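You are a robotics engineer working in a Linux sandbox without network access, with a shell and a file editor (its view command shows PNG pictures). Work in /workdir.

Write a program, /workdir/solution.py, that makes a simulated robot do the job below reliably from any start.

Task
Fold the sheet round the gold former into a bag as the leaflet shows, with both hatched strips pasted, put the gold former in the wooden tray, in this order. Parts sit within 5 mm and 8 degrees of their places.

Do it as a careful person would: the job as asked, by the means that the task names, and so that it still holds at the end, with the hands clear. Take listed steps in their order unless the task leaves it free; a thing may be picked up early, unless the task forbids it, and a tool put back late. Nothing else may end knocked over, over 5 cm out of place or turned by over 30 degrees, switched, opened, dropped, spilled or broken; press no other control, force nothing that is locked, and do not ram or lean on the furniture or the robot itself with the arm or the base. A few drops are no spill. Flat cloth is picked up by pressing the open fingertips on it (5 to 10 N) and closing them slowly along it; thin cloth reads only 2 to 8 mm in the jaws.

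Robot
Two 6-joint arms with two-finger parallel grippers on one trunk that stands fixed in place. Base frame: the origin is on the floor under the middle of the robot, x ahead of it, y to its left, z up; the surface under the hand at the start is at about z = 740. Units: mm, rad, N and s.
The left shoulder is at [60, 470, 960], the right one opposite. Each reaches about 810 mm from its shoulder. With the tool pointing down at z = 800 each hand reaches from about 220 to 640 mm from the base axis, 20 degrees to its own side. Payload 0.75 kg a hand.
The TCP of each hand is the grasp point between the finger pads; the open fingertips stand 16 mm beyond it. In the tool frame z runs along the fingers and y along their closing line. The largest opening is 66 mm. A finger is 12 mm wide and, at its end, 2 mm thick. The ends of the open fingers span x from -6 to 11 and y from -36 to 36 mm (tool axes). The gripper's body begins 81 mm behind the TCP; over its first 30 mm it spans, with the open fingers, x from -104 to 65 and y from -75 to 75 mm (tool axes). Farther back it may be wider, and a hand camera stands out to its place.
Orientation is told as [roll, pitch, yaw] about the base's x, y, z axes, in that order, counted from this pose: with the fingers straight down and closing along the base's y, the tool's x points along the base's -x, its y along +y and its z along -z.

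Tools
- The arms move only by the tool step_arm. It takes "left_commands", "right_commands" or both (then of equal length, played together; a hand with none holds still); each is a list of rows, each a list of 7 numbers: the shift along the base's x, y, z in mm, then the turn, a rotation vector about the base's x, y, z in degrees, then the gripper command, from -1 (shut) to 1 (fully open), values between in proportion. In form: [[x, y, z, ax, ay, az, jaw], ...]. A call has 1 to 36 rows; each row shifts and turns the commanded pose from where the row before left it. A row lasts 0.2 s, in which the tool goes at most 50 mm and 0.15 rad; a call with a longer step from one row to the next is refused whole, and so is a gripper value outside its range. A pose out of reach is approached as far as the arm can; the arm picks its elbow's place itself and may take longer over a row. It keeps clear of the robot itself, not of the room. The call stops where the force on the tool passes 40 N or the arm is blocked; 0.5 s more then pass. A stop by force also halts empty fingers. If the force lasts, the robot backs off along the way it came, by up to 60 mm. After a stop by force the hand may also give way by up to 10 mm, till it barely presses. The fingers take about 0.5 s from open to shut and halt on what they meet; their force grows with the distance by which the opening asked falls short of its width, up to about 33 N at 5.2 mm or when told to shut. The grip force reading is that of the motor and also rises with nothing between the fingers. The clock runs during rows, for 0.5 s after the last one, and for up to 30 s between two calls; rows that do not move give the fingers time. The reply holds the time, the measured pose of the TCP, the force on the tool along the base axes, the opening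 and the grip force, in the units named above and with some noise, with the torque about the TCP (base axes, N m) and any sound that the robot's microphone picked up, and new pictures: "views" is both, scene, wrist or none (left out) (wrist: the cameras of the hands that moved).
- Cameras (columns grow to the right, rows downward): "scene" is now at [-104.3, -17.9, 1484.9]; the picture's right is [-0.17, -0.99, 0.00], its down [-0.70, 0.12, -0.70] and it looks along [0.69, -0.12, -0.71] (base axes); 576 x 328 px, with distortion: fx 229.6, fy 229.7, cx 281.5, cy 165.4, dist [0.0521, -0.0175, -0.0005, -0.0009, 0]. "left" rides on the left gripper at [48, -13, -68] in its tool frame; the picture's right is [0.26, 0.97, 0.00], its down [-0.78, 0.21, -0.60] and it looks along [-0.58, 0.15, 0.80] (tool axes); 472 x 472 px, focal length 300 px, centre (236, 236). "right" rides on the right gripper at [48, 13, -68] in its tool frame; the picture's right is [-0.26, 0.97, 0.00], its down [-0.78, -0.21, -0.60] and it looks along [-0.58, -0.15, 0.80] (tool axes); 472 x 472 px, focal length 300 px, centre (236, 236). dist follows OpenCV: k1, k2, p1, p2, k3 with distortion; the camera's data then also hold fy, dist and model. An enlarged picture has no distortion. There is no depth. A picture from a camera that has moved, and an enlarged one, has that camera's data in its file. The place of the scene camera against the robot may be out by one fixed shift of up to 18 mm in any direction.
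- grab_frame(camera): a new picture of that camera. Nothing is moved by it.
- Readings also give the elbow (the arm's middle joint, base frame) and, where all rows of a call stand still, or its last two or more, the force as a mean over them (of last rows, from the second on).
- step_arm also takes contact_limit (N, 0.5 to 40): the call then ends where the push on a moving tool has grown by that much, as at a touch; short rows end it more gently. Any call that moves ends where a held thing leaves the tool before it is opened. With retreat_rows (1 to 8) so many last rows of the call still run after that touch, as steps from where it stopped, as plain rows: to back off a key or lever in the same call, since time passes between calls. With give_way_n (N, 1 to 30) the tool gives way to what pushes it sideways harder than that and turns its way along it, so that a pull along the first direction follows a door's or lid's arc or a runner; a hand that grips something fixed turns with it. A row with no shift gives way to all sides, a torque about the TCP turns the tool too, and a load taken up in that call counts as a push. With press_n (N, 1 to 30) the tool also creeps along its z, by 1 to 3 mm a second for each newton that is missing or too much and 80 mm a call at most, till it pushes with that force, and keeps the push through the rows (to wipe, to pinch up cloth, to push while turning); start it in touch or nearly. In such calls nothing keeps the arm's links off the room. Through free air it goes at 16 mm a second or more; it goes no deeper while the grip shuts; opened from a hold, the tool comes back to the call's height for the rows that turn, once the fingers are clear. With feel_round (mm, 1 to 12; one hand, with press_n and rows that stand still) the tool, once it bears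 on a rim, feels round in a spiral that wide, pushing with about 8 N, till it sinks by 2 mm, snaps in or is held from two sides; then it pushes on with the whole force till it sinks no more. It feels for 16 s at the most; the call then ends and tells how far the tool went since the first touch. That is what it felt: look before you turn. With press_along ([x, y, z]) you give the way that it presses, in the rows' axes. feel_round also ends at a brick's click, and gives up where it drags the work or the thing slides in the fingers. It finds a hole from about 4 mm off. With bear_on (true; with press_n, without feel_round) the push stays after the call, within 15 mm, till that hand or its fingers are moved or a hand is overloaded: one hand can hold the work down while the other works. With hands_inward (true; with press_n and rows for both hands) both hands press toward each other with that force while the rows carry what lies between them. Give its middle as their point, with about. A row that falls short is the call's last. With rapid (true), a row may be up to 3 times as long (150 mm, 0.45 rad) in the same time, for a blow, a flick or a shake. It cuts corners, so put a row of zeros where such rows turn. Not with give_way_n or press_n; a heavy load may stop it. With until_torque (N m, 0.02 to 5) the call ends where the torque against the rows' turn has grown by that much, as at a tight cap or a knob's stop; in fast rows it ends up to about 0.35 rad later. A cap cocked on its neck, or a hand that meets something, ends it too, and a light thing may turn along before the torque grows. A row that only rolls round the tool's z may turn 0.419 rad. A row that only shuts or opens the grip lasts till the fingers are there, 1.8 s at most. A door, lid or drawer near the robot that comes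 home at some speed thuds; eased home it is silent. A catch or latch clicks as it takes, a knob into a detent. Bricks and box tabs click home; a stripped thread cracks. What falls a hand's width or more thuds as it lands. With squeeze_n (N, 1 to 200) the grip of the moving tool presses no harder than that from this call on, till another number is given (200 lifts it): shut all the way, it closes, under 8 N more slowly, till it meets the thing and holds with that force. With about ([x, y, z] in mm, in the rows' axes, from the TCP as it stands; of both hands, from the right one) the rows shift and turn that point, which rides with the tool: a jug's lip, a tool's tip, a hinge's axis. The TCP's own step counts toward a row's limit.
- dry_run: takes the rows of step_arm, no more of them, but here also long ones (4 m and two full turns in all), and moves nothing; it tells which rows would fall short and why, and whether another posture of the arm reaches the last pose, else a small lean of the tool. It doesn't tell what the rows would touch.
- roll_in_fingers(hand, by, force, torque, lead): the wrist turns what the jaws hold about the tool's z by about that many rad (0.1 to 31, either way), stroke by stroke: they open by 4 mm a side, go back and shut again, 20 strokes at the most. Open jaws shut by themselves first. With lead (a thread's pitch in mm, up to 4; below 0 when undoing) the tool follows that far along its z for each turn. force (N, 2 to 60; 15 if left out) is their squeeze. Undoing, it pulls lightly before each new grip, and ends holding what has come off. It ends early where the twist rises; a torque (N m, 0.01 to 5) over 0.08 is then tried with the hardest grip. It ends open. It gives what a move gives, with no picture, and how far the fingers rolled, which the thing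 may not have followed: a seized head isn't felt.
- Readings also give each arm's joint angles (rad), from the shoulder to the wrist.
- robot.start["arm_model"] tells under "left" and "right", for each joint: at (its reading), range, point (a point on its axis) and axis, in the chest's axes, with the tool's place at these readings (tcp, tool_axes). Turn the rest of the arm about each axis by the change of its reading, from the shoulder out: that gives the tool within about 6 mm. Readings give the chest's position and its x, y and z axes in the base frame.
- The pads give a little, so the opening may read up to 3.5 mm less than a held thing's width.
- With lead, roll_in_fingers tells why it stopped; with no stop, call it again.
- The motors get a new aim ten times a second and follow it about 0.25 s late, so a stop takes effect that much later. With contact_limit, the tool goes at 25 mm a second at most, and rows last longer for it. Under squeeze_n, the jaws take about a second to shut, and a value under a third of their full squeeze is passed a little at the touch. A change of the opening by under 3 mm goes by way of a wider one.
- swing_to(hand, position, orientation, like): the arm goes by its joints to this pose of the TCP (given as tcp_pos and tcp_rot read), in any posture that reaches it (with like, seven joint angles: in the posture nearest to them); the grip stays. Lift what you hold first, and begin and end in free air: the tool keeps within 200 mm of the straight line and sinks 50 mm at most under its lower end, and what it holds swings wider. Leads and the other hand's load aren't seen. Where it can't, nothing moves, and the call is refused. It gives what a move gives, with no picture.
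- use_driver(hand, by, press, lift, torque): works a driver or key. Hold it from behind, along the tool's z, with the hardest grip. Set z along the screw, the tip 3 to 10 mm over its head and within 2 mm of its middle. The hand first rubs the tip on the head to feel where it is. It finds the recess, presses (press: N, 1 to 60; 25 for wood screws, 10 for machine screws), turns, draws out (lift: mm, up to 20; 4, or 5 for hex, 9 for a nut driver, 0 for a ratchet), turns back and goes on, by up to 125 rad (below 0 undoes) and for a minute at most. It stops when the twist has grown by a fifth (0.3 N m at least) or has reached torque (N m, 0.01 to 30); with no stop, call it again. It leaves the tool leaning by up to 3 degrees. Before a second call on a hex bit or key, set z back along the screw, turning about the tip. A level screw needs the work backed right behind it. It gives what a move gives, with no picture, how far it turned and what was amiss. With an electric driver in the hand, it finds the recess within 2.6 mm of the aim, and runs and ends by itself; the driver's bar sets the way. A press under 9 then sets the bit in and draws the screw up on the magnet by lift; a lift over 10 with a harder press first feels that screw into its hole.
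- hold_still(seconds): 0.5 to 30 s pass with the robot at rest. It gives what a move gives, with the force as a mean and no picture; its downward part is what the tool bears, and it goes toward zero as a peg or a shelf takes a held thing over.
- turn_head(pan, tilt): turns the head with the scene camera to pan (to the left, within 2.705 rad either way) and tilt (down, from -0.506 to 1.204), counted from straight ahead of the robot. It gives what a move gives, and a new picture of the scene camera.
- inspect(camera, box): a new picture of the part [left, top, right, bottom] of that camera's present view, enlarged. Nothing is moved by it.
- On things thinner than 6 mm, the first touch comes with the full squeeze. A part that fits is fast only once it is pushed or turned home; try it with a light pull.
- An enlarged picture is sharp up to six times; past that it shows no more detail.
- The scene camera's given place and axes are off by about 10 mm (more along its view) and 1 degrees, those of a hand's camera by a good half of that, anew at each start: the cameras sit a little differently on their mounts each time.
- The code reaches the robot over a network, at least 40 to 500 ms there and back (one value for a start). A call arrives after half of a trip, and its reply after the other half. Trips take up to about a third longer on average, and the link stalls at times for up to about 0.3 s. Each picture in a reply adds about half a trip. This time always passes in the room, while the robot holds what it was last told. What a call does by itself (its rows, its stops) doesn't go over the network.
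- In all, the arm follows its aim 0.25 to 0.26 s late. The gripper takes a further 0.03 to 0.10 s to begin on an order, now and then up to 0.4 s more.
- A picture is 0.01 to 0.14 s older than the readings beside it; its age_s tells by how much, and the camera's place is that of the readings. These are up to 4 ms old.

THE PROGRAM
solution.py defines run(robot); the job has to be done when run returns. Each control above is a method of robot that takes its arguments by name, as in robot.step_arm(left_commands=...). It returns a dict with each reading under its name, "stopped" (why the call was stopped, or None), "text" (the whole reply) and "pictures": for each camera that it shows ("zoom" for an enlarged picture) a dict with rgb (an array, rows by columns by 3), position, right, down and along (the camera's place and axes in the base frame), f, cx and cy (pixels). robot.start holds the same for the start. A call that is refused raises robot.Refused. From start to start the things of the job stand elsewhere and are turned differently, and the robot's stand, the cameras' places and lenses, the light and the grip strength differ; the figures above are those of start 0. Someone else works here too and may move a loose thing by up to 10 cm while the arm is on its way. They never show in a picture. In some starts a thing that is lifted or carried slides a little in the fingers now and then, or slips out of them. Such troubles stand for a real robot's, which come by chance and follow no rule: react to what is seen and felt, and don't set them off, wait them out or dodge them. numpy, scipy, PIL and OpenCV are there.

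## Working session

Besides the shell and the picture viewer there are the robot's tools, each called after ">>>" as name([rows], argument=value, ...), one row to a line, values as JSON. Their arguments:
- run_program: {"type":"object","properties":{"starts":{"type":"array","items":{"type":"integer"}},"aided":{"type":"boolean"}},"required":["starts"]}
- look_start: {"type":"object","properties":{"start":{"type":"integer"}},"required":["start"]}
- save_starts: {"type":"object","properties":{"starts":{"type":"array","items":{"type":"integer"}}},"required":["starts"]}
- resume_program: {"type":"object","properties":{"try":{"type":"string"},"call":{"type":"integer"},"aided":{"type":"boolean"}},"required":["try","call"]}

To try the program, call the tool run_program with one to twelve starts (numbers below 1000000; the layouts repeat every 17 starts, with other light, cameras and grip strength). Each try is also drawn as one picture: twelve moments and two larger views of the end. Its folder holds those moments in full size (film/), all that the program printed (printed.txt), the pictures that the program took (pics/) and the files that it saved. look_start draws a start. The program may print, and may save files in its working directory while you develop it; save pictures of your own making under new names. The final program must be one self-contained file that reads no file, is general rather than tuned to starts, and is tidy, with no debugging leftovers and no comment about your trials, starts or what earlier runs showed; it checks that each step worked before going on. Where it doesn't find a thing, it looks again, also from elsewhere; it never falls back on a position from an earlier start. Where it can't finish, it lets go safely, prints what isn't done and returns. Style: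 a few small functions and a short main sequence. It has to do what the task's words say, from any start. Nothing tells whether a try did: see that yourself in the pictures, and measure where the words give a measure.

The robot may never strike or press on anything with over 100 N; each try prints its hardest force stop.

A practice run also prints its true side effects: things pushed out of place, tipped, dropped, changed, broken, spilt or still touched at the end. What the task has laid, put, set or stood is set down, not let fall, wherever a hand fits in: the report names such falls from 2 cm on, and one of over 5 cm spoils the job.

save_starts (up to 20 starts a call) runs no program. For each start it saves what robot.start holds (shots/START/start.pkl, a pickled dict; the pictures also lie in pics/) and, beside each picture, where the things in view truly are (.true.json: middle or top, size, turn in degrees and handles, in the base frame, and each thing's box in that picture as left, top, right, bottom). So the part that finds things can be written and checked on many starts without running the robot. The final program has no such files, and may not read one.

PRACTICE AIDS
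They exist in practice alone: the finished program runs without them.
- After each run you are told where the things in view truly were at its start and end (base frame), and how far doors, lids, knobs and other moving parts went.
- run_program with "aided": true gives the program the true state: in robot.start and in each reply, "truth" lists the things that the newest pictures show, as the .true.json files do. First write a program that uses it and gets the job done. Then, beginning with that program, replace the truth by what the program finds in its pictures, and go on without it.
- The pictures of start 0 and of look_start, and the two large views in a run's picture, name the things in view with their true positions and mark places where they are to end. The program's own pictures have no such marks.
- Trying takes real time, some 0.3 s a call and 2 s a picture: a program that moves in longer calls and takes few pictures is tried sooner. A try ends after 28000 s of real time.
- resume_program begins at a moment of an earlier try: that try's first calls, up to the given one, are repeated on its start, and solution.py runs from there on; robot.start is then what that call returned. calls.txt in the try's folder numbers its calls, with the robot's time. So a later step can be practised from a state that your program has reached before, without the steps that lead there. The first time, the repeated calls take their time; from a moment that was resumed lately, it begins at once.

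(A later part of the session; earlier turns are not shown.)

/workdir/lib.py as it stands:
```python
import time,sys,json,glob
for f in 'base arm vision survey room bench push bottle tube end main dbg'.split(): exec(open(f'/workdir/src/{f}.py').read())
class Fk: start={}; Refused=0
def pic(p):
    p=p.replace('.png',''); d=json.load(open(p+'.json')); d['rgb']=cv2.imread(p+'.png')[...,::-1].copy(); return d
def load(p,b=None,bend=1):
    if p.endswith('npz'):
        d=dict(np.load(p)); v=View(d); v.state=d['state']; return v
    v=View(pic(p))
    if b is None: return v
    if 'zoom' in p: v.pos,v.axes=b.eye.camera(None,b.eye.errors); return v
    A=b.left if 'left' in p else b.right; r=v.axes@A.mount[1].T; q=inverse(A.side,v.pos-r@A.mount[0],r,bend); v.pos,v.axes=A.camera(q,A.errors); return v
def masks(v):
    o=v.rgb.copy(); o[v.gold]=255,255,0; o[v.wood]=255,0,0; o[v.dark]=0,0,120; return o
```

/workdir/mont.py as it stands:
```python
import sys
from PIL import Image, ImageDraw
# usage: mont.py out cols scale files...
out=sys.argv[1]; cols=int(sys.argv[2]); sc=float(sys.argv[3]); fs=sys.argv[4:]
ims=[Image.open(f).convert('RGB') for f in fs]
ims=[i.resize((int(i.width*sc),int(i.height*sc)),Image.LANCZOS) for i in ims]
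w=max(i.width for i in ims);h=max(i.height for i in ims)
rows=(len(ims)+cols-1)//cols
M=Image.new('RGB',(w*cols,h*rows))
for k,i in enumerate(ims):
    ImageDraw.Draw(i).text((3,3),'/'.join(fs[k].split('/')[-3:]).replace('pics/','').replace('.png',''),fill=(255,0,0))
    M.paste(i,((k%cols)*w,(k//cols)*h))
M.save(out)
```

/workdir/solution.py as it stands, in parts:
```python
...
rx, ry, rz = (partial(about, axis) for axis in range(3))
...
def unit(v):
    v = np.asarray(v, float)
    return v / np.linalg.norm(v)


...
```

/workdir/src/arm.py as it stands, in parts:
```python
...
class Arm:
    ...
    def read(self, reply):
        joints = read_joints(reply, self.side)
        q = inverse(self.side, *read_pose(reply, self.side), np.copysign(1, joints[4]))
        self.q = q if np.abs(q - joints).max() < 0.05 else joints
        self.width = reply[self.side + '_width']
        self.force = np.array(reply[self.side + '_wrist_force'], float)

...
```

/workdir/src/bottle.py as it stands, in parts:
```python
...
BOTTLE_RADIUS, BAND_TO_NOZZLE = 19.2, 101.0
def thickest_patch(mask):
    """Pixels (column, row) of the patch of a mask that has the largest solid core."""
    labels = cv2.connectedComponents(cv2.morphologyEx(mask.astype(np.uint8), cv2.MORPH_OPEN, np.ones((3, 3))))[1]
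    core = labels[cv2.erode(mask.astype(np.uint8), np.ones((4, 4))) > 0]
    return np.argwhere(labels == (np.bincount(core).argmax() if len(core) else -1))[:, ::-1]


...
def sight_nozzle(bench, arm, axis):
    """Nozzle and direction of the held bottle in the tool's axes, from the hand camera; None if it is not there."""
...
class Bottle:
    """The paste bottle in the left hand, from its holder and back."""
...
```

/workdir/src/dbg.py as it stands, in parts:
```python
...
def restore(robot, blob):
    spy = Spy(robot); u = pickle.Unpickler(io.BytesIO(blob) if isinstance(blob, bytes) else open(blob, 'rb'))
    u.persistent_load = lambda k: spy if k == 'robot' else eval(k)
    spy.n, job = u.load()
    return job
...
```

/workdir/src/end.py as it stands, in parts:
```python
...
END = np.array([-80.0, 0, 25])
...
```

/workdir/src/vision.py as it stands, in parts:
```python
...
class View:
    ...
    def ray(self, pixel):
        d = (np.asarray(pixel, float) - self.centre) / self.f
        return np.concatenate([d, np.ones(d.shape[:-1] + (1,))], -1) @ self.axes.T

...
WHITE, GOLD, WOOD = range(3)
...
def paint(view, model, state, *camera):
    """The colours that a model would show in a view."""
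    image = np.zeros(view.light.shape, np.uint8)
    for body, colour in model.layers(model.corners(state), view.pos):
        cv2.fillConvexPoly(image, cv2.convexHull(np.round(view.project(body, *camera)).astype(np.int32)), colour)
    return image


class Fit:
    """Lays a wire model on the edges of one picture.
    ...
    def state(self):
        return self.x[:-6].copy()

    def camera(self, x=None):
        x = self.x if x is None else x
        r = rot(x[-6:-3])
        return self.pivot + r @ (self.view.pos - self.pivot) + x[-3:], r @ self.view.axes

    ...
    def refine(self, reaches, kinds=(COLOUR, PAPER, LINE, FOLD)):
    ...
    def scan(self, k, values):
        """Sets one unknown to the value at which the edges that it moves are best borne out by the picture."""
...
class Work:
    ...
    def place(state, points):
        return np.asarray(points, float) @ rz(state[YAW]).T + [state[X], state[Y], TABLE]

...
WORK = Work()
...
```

View /workdir/pics/m1.png

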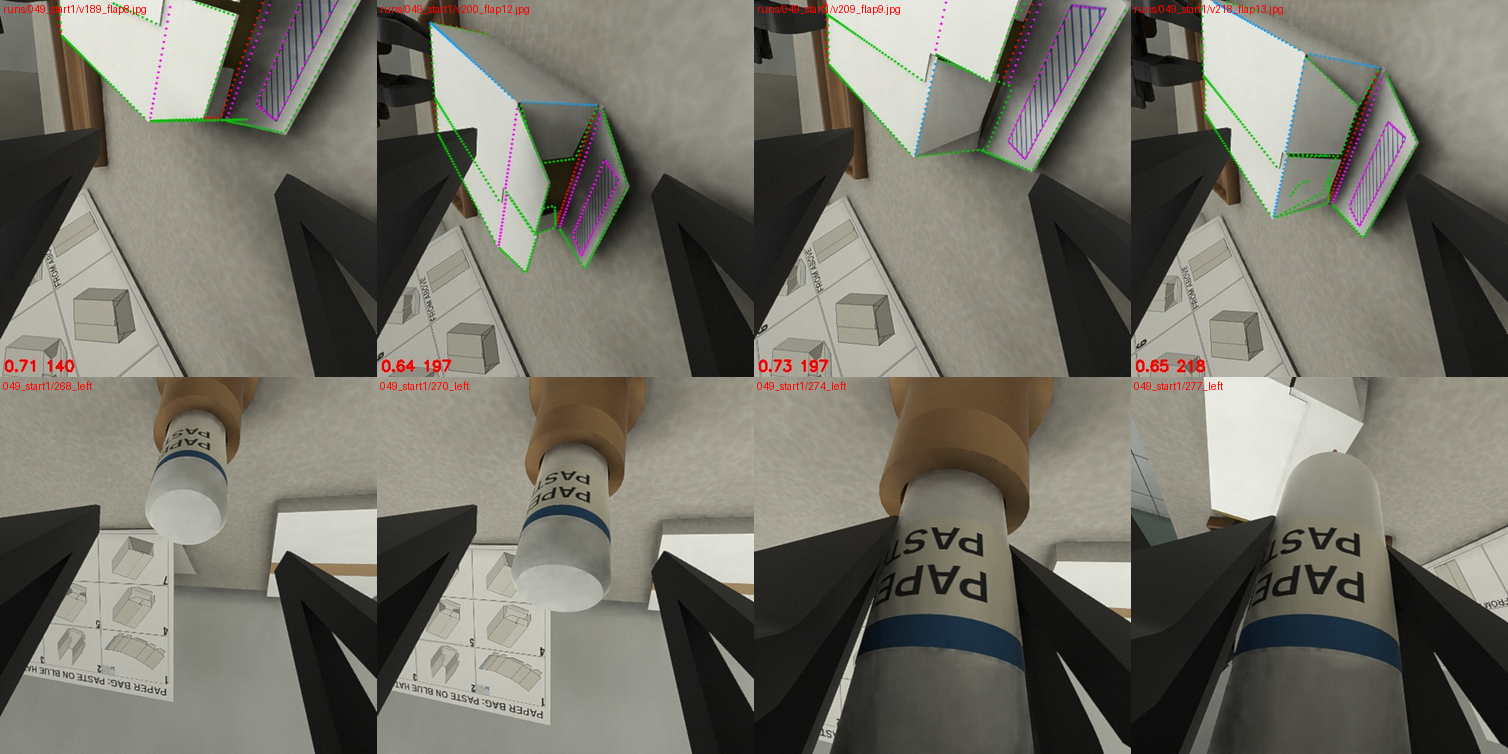

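```bash
cd /workdir && ls -l --time-style=+%T runs/049_start1/v*_T*.jpg | awk '{print $6,$7}' | sed 's/runs.049_start1.//; s/.jpg//' | tr '\n' ';'; echo; ls runs/049_start1/pics/*left.png | xargs -n1 basename | tr '\n' ' '; python mont.py pics/m1.png 4 0.8 $(ls runs/049_start1/pics/*left.png | sed -n '11p;13p;16p;17p;26p;34p') runs/049_start1/v*paste.jpg; sed -n '95,103p' runs/049_start1/calls.txt | cut -c1-200; uptime
```

```text
03:55:10 v044_T==;03:56:15 v068_T==;03:57:57 v097_T==;03:58:56 v107_Traised;03:59:08 v109_Treleased;03:59:52 v115_Tsides;04:00:07 v118_Tback;04:00:29 v121_Tback;04:01:04 v128_T==;04:03:17 v169_T==;04:03:31 v179_T==;04:04:07 v186_Tpressed;04:04:16 v190_Tseen;04:04:48 v197_Tpressed;04:05:00 v201_Tseen;04:05:21 v206_Tpressed;04:05:35 v210_Tseen;04:05:53 v215_Tpressed;04:06:06 v219_Tseen;04:06:22 v221_T==;04:10:19 v273_TFAILED;
000_left.png 010_left.png 012_left.png 013_left.png 015_left.png 016_left.png 018_left.png 020_left.png 022_left.png 024_left.png 026_left.png 028_left.png 030_left.png 032_left.png 034_left.png 036_left.png 037_left.png 039_left.png 098_left.png 100_left.png 103_left.png 107_left.png 109_left.png 115_left.png 121_left.png 229_left.png 240_left.png 250_left.png 259_left.png 268_left.png 270_left.png 274_left.png 277_left.png 279_left.png 284_left.png 288_left.png 292_left.png 296_left.png 300_left.png 305_left.png 309_left.png 313_left.png 95 280.7 s step_arm
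96 284.3 s step_arm
97 284.4 s inspect
98 285.5 s hold_still
99 292.2 s step_arm
100 295.1 s swing_to
101 300.1 s step_arm
102 305.0 s step_arm
103 305.1 s inspect
 04:11:24 up  3:59,  0 users,  load average: 0.11, 0.03, 0.01
```

View /workdir/pics/m1.png

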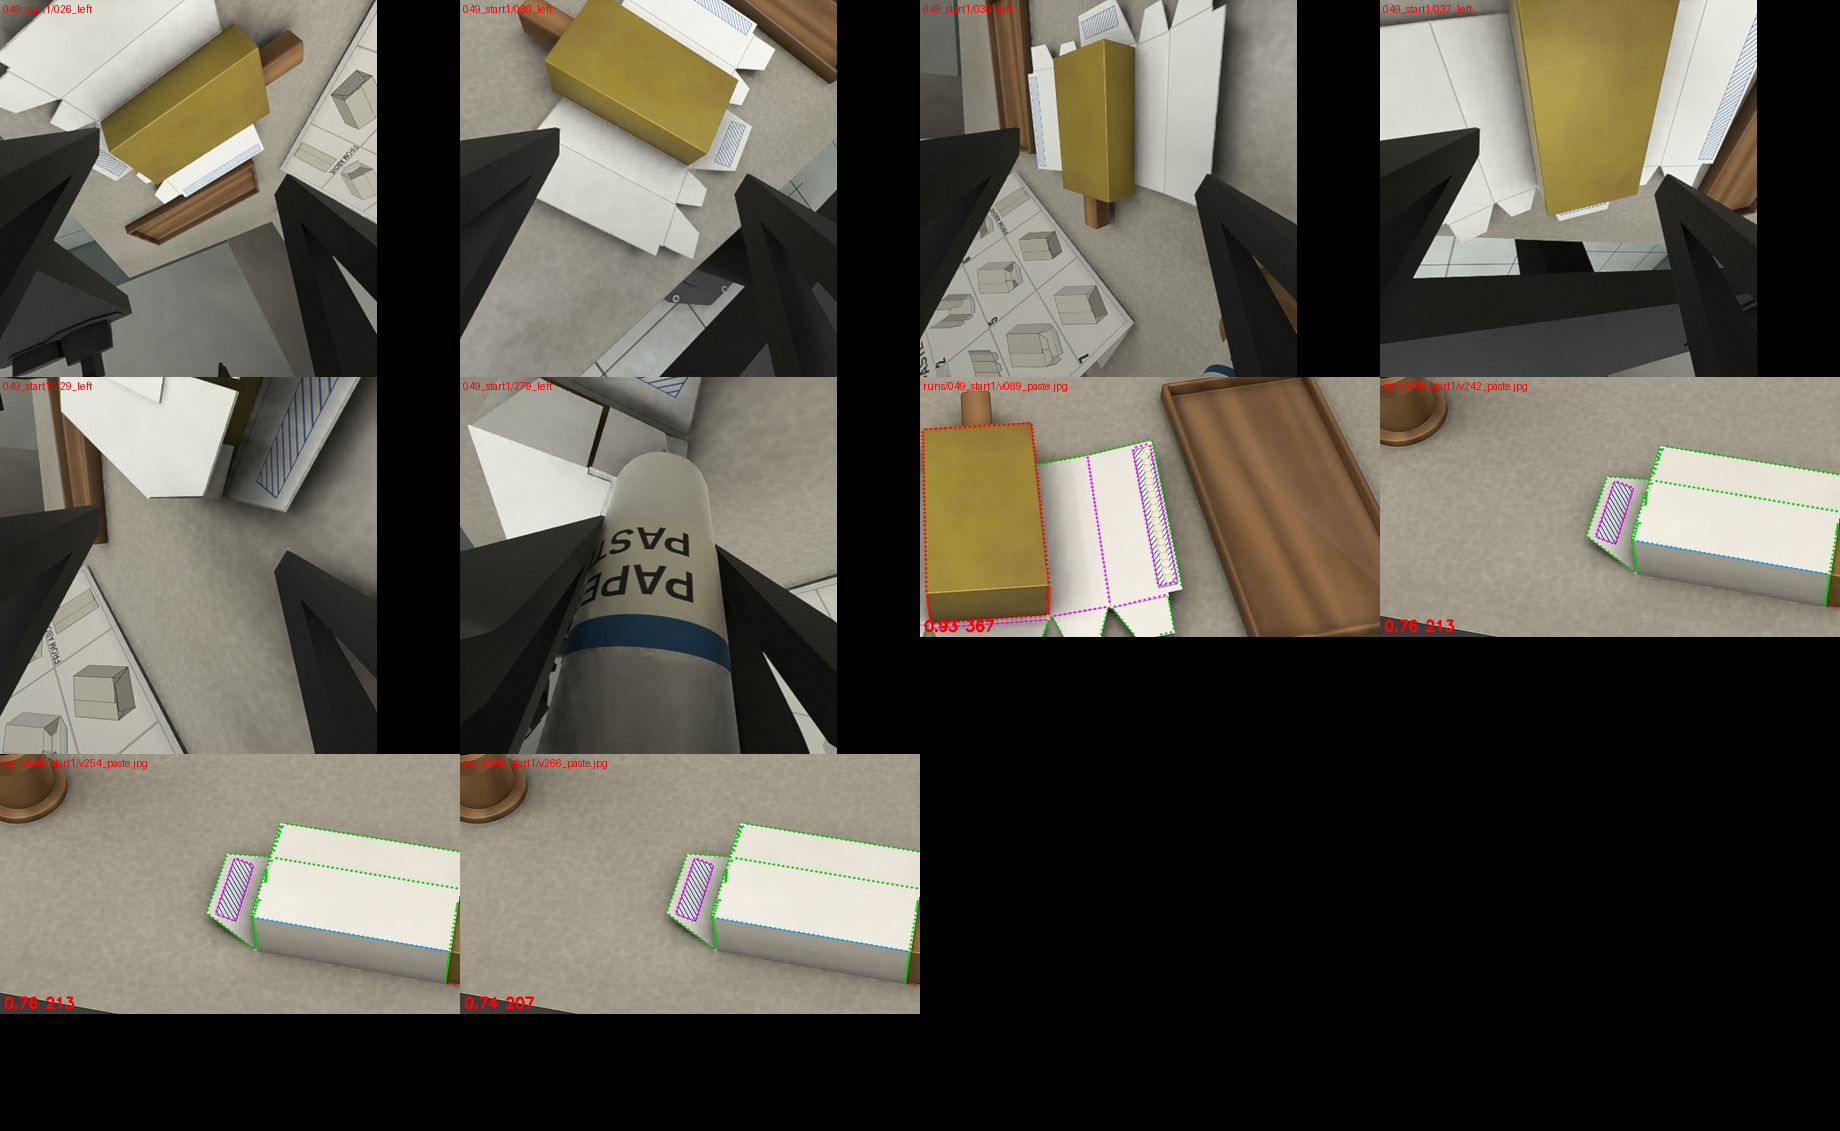

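```bash
cd /workdir && cat > t.py <<'E'
exec(open('lib.py').read())
def band_points(view, axis, level=None):
    pixels = thickest_patch(view.blue)
    rays = view.ray(pixels)
    for _ in range(4):
        ahead = unit(np.cross(np.cross(axis, rays.mean(0)), axis)); aside = np.cross(axis, ahead)
        angle = np.arctan2(rays @ aside, rays @ ahead)
        lo,hi=angle.min(),angle.max(); middle=(lo+hi)/2
        far = BOTTLE_RADIUS / np.sin(hi-middle); off=far*np.sin(angle-middle)
        P = rays*((far*np.cos(angle-middle)-np.sqrt(np.abs(BOTTLE_RADIUS**2-off**2)))/np.hypot(rays@aside,rays@ahead))[:,None]
        c=far*(ahead*np.cos(middle)+aside*np.sin(middle)); k=np.abs(off)<0.93*BOTTLE_RADIUS; D=(P-c)[k]
        a,b,h=np.linalg.lstsq(np.c_[D@ahead,D@aside,np.ones(len(D))],D@axis,rcond=None)[0]
        centre=view.pos+c+h*axis; axis=unit(axis-a*ahead-b*aside)
    return centre,axis
for run,pk,names in (('049_start1','flaps','098 100 103 107 109 115 121 268 270 274 277 279 313'),('047_start0','pasted',' '.join(p[-12:-9] for p in sorted(glob.glob('runs/047_start0/pics/*left.png')) if 100<int(p[-12:-9])<130))):
    b=restore(Fk(),f'runs/{run}/{pk}.pkl'); L=b.left
    for n in names.split():
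        w=load(f'runs/{run}/pics/{n}_left',b); v=load(f'runs/{run}/pics/{n}_left'); v.pos,v.axes=L.camera(None,L.errors); R=w.axes@v.axes.T; P=w.pos-R@v.pos
        c,a=band_points(v,unit(Bottle.NOZZLE)); b.hand_view=lambda *x,**k:v; o=sight_nozzle(b,L,unit(Bottle.NOZZLE))
        print(n,'band',P+R@c,'axis',R@a*57,'nozzle',c+101*a,'old',None if o is None else o[0],v.red.sum())
E
python t.py
```

```text
098 band [437.9 425.8 849.1] axis [ -7.4   2.3 -56.5] nozzle [ 55.1  -2.3 173.2] old None 0
100 band [433.  427.3 856.8] axis [ -3.2   0.6 -56.9] nozzle [ 44.3   0.2 130.2] old None 0
103 band [432.7 428.9 860.7] axis [ -0.7   0.5 -57. ] nozzle [45.   1.1 72.8] old [43.4  0.7 73.5] 0
107 band [449.2  14.3 938. ] axis [  0.1   0.4 -57. ] nozzle [44.9  0.3 72.6] old [46.6 -0.3 71.9] 121
109 band [451.2  12.9 881.5] axis [ -0.2  -1.2 -57. ] nozzle [44.7  0.1 72.8] old [46.  -0.  72.2] 91
115 band [430.8 426.9 934.1] axis [  0.3  -0.2 -57. ] nozzle [44.6  1.3 73.1] old [43.2  0.8 73.6] 0
121 band [432.6 429.2 921.6] axis [  0.6   0.5 -57. ] nozzle [44.8  1.6 73.2] old [42.9  1.  73.9] 0
268 band [451.9 418.8 812.9] axis [-19.    2.7 -53.7] nozzle [ 73.6  -9.4 199.4] old None 0
270 band [421.1 433.  860.6] axis [  4.4  -3.1 -56.8] nozzle [ 32.2   0.5 132.8] old None 0
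274 band [417.1 435.3 868.4] axis [ 10.9  -4.7 -55.8] nozzle [23.4  1.8 73. ] old [44.3  0.6 67.4] 0
277 band [374.5 207.5 938.8] axis [  1.4 -12.7 -55.5] nozzle [22.6  0.  72.7] old [45.  -0.  66.9] 0
279 band [376.4 204.8 871.8] axis [  2.  -12.6 -55.5] nozzle [22.4 -0.1 72.6] old [45.1 -0.1 66.7] 0
313 band [421.1 432.4 925.9] axis [ 11.3  -5.1 -55.6] nozzle [23.   1.1 72.8] old [44.7  0.4 67.2] 0
102 band [426.6 415.5 833.4] axis [-13.7   2.9 -55.3] nozzle [ 56.2  -1.7 185.6] old None 0
104 band [417.  421.3 851.6] axis [ -6.7  -0.  -56.6] nozzle [ 46.   -0.9 130. ] old None 0
109 band [420.1 422.  858.7] axis [ -4.   -0.9 -56.9] nozzle [47.5  1.1 71.8] old [43.6  0.7 73.3] 0
113 band [423.6  22.1 927.5] axis [ -3.    3.  -56.8] nozzle [49.4 -0.9 77. ] old [47.9 -0.5 77.6] 73
117 band [423.3  18.6 878.5] axis [ -2.8   2.5 -56.9] nozzle [49.2 -0.6 77.2] old [47.5 -0.3 77.9] 51
123 band [417.2 428.9 927.9] axis [ -3.2  -0.8 -56.9] nozzle [49.8  0.2 79.6] old [45.4  0.5 81.2] 8
126 band [416.5 426.2 917.2] axis [ -5.6   0.5 -56.7] nozzle [49.8  0.2 79.6] old [45.5  0.4 81.2] 9
```

```bash
cd /workdir && ls runs/049_start1/film | head -20 | tr '\n' ' '; python mont.py pics/m1.png 3 0.9 runs/049_start1/v071_holder.jpg runs/049_start1/v097_T==.jpg runs/049_start1/v115_Tsides.jpg runs/049_start1/v128_T==.jpg runs/049_start1/v224_holder.jpg $(ls runs/049_start1/pics/*zoom.png | awk -F/ '$4>"130" && $4<"140"' | head -1)
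```

```text
00_0s.png 01_30s.png 02_55s.png 03_86s.png 04_119s.png 05_159s.png 06_214s.png 07_275s.png 08_346s.png 09_461s.png 10_575s.png 11_705s.png 
```

View /workdir/pics/m1.png

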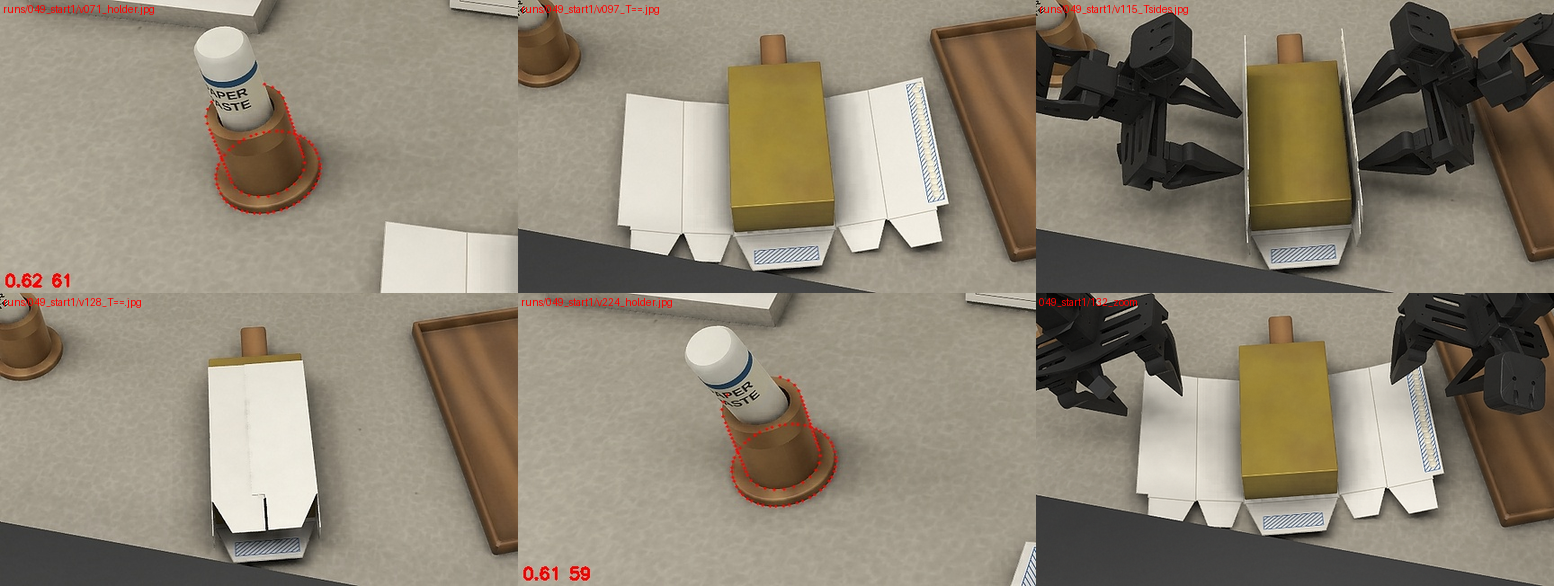

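View /workdir/runs/049_start1/film.png

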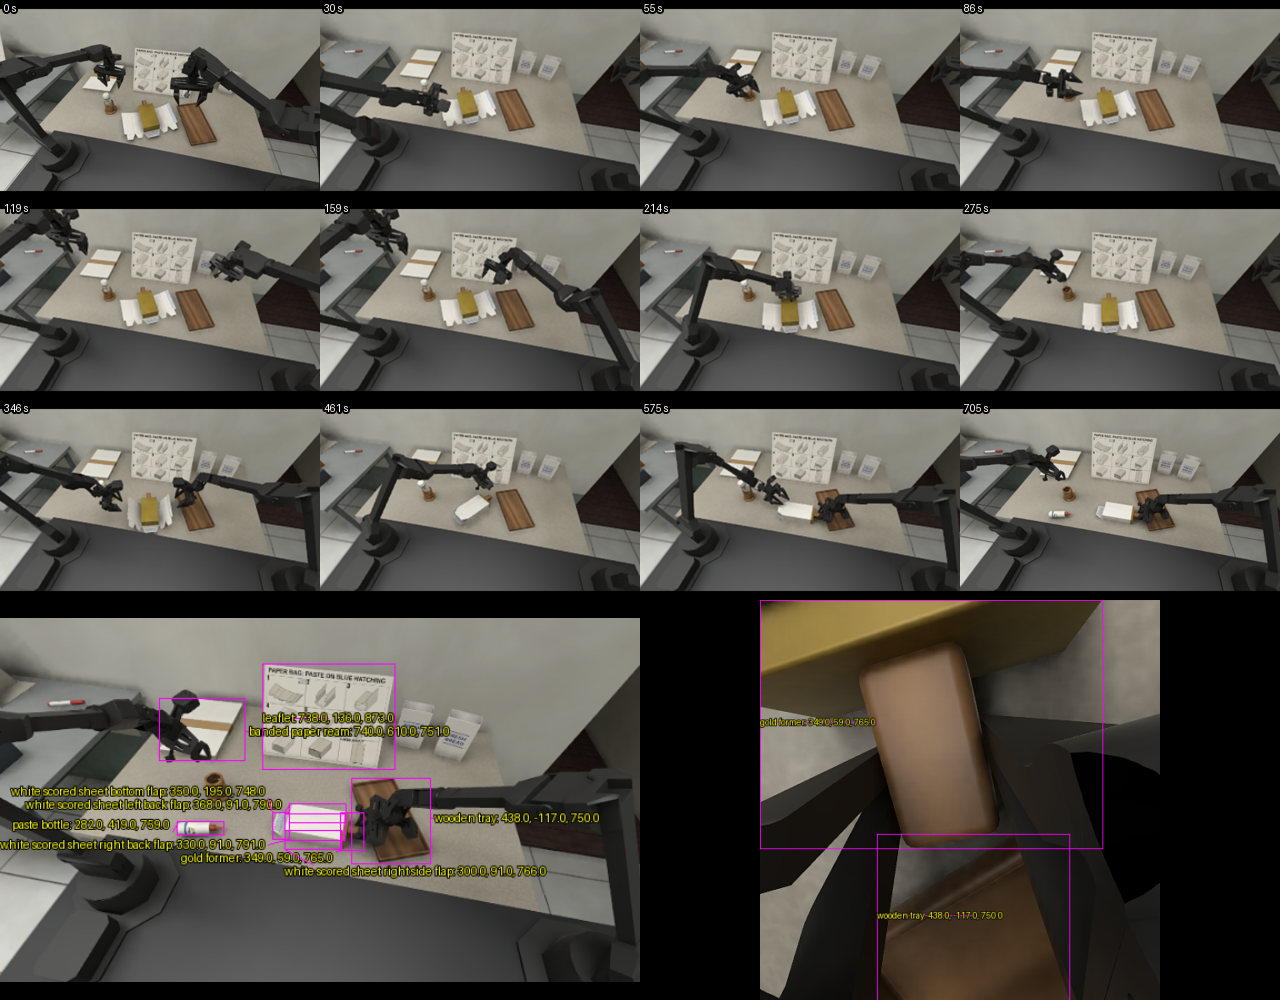

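```bash
cd /workdir && cat > t.py <<'E'
exec(open('lib.py').read())
TR={8:(79,0,0,0),12:(74,83,0,0),9:(84,76,80,0),13:(83,84,76,78)}; K=[L_TUCK,R_TUCK,L_POINT,R_POINT]; A=np.arange(0,91,10)
for p in sorted(glob.glob('runs/049_start1/v*flap*.npz')):
    v=load(p); k0=int(p.split('flap')[1][:-4]); st=v.state.copy(); st[K]=np.radians([82*(a>0) for a in TR[k0]])
    f=Fit(v,WORK,st,0,.02,4,WORK.place(st,END)).refine((16,8,5,3)); print(k0,TR[k0],(f.camera()[0]-WORK.place(st,[0,0,0]))@rz(st[2]))
    votes=np.where(v.dark,0,np.clip(v.yellow-0.25,-.15,.15)/.15)
    for k in K:
        g=[];e=[]
        for a in A:
            x=st.copy(); x[k]=np.radians(a); g.append(votes[paint(v,WORK,x,*f.camera())==GOLD].sum()); e.append(f.scan(k,[x[k]])); f.x[k]=st[k]
        print('  ',k,(np.array(g)-max(g)).round().astype(int),np.array(e).round().astype(int))
E
python t.py
```

```text
8 (79, 0, 0, 0) [-172.7    2.9  108. ]
   8 [-1110 -1110 -1110 -1052  -716  -435  -216   -59     0  -259] [-10  -7  -1  -2  -2  -1  -2  -2   0  -2]
   12 [0 0 0 0 0 0 0 0 0 0] [0 0 0 0 0 0 0 0 0 0]
   9 [   0 -513 -934 -941 -943 -960 -963 -806 -362   -1] [ 13   0   2  -2  -5  -6  -6  -7 -11  -4]
   13 [   0  -97 -315 -405 -456 -481 -541 -468 -342 -200] [ 0 -1 -2 -1 -2 -2 -2 -3 -2 -1]
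12 (74, 83, 0, 0) [-172.4  -86.4  102.8]
   8 [-368 -368 -368 -368 -368 -368 -285  -32    0  -57] [-4 -1 -2 -3  2 -2 -2  0  1 -1]
   12 [-2773 -2170 -1614 -1174  -948  -753  -573  -329     0  -374] [-1 -1 -5 -2  0 -1 -4  0  1 -4]
   9 [ -39  -38  -38  -27    0  -36 -150 -278 -276 -159] [15 -7 -5 -4 -3 -2 -4 -2 -6 -5]
   13 [    0  -586 -1320 -1777 -2053 -2169 -2215 -2053 -1824 -1703] [  5  -9  -9  -7  -6  -6  -7  -9 -11  -7]
9 (84, 76, 80, 0) [-171.6  -16.   116.9]
   8 [-943 -943 -943 -943 -818 -169  -88  -81    0 -121] [-8 -5 -6 -3  1  4 -5 -6 -6  0]
   12 [-308 -308 -308 -308 -308 -306 -132    0  -66 -290] [ 0  0  0  0  0  0 -1 -1  0  0]
   9 [-671 -519 -390 -274 -229 -198 -177 -166    0 -427] [-12  -6  -2   3   6   0  -4  -2   6  -3]
   13 [   0 -448 -466 -496 -531 -582 -661 -672 -369 -999] [10  1 -3 -3 -3 -3 -3 -4 -2 -7]
13 (83, 84, 76, 78) [-174.7  -65.8  115.7]
   8 [-406 -406 -406 -406 -406 -406 -108  -40    0  -70] [-3 -6 -6 -2 -3  6 -2 -6 -5  0]
   12 [-1948 -1126  -440  -140  -124  -116  -114  -112     0  -191] [-4 -3 -3 -4 -6 -4 -6 -7 -6  0]
   9 [-1328 -1175 -1004  -813  -611  -414  -222   -21     0  -191] [-10 -10  -9  -8  -7  -6  -3  -1  -3  -4]
   13 [-505    0 -121 -194 -256 -305 -347 -283 -185 -701] [-15 -10  -8  -7  -5  -2   1   4   4  -2]
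```

```bash
cd /workdir && wc -l src/*.py && cat dev.sh ed.py lib.py
```

```text
  170 src/arm.py
  115 src/base.py
  189 src/bench.py
  179 src/bottle.py
   61 src/dbg.py
  175 src/end.py
   70 src/explib.py
   53 src/main.py
  116 src/push.py
  115 src/room.py
  124 src/survey.py
   91 src/tube.py
  363 src/vision.py
 1821 total
#!/bin/bash
# dev.sh [stop] [pkl]   builds a development solution.py
cd /workdir; cat src/{base,arm,vision,survey,room,bench,push,bottle,tube,end,main,dbg}.py > solution.py
cat >> solution.py <<X
def run(robot):
    stop, pkl = '$1', '$2'; names = [n for n, _ in STEPS]
    b = restore(robot, '/workdir/runs/' + pkl + '.pkl') if pkl else Bench(Spy(robot))
    for name, step in STEPS[names.index(pkl.split('/')[1]) + 1 if pkl else 0:]:
        try: step(b)
        except Exception:
            print(traceback.format_exc()[-900:]); tell(b, 'FAILED ' + name); return
        tell(b, '== ' + name); keep(b, name)
        if name == stop: break
X
def sub(f,a,b,n=1):
    f='/workdir/src/'+f+'.py'; s=open(f).read(); assert s.count(a)>=1,(f,a); open(f,'w').write(s.replace(a,b) if n==0 else s.replace(a,b,n))
def cut(f,a,b,new):
    f='/workdir/src/'+f+'.py'; s=open(f).read(); i=s.index(a); j=s.index(b,i+1) if b else len(s); open(f,'w').write(s[:i]+new+s[j:])
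import time,sys,json,glob
for f in 'base arm vision survey room bench push bottle tube end main dbg'.split(): exec(open(f'/workdir/src/{f}.py').read())
class Fk: start={}; Refused=0
def pic(p):
    p=p.replace('.png',''); d=json.load(open(p+'.json')); d['rgb']=cv2.imread(p+'.png')[...,::-1].copy(); return d
def load(p,b=None,bend=1):
    if p.endswith('npz'):
        d=dict(np.load(p)); v=View(d); v.state=d['state']; return v
    v=View(pic(p))
    if b is None: return v
    if 'zoom' in p: v.pos,v.axes=b.eye.camera(None,b.eye.errors); return v
    A=b.left if 'left' in p else b.right; r=v.axes@A.mount[1].T; q=inverse(A.side,v.pos-r@A.mount[0],r,bend); v.pos,v.axes=A.camera(q,A.errors); return v
def masks(v):
    o=v.rgb.copy(); o[v.gold]=255,255,0; o[v.wood]=255,0,0; o[v.dark]=0,0,120; return o
```

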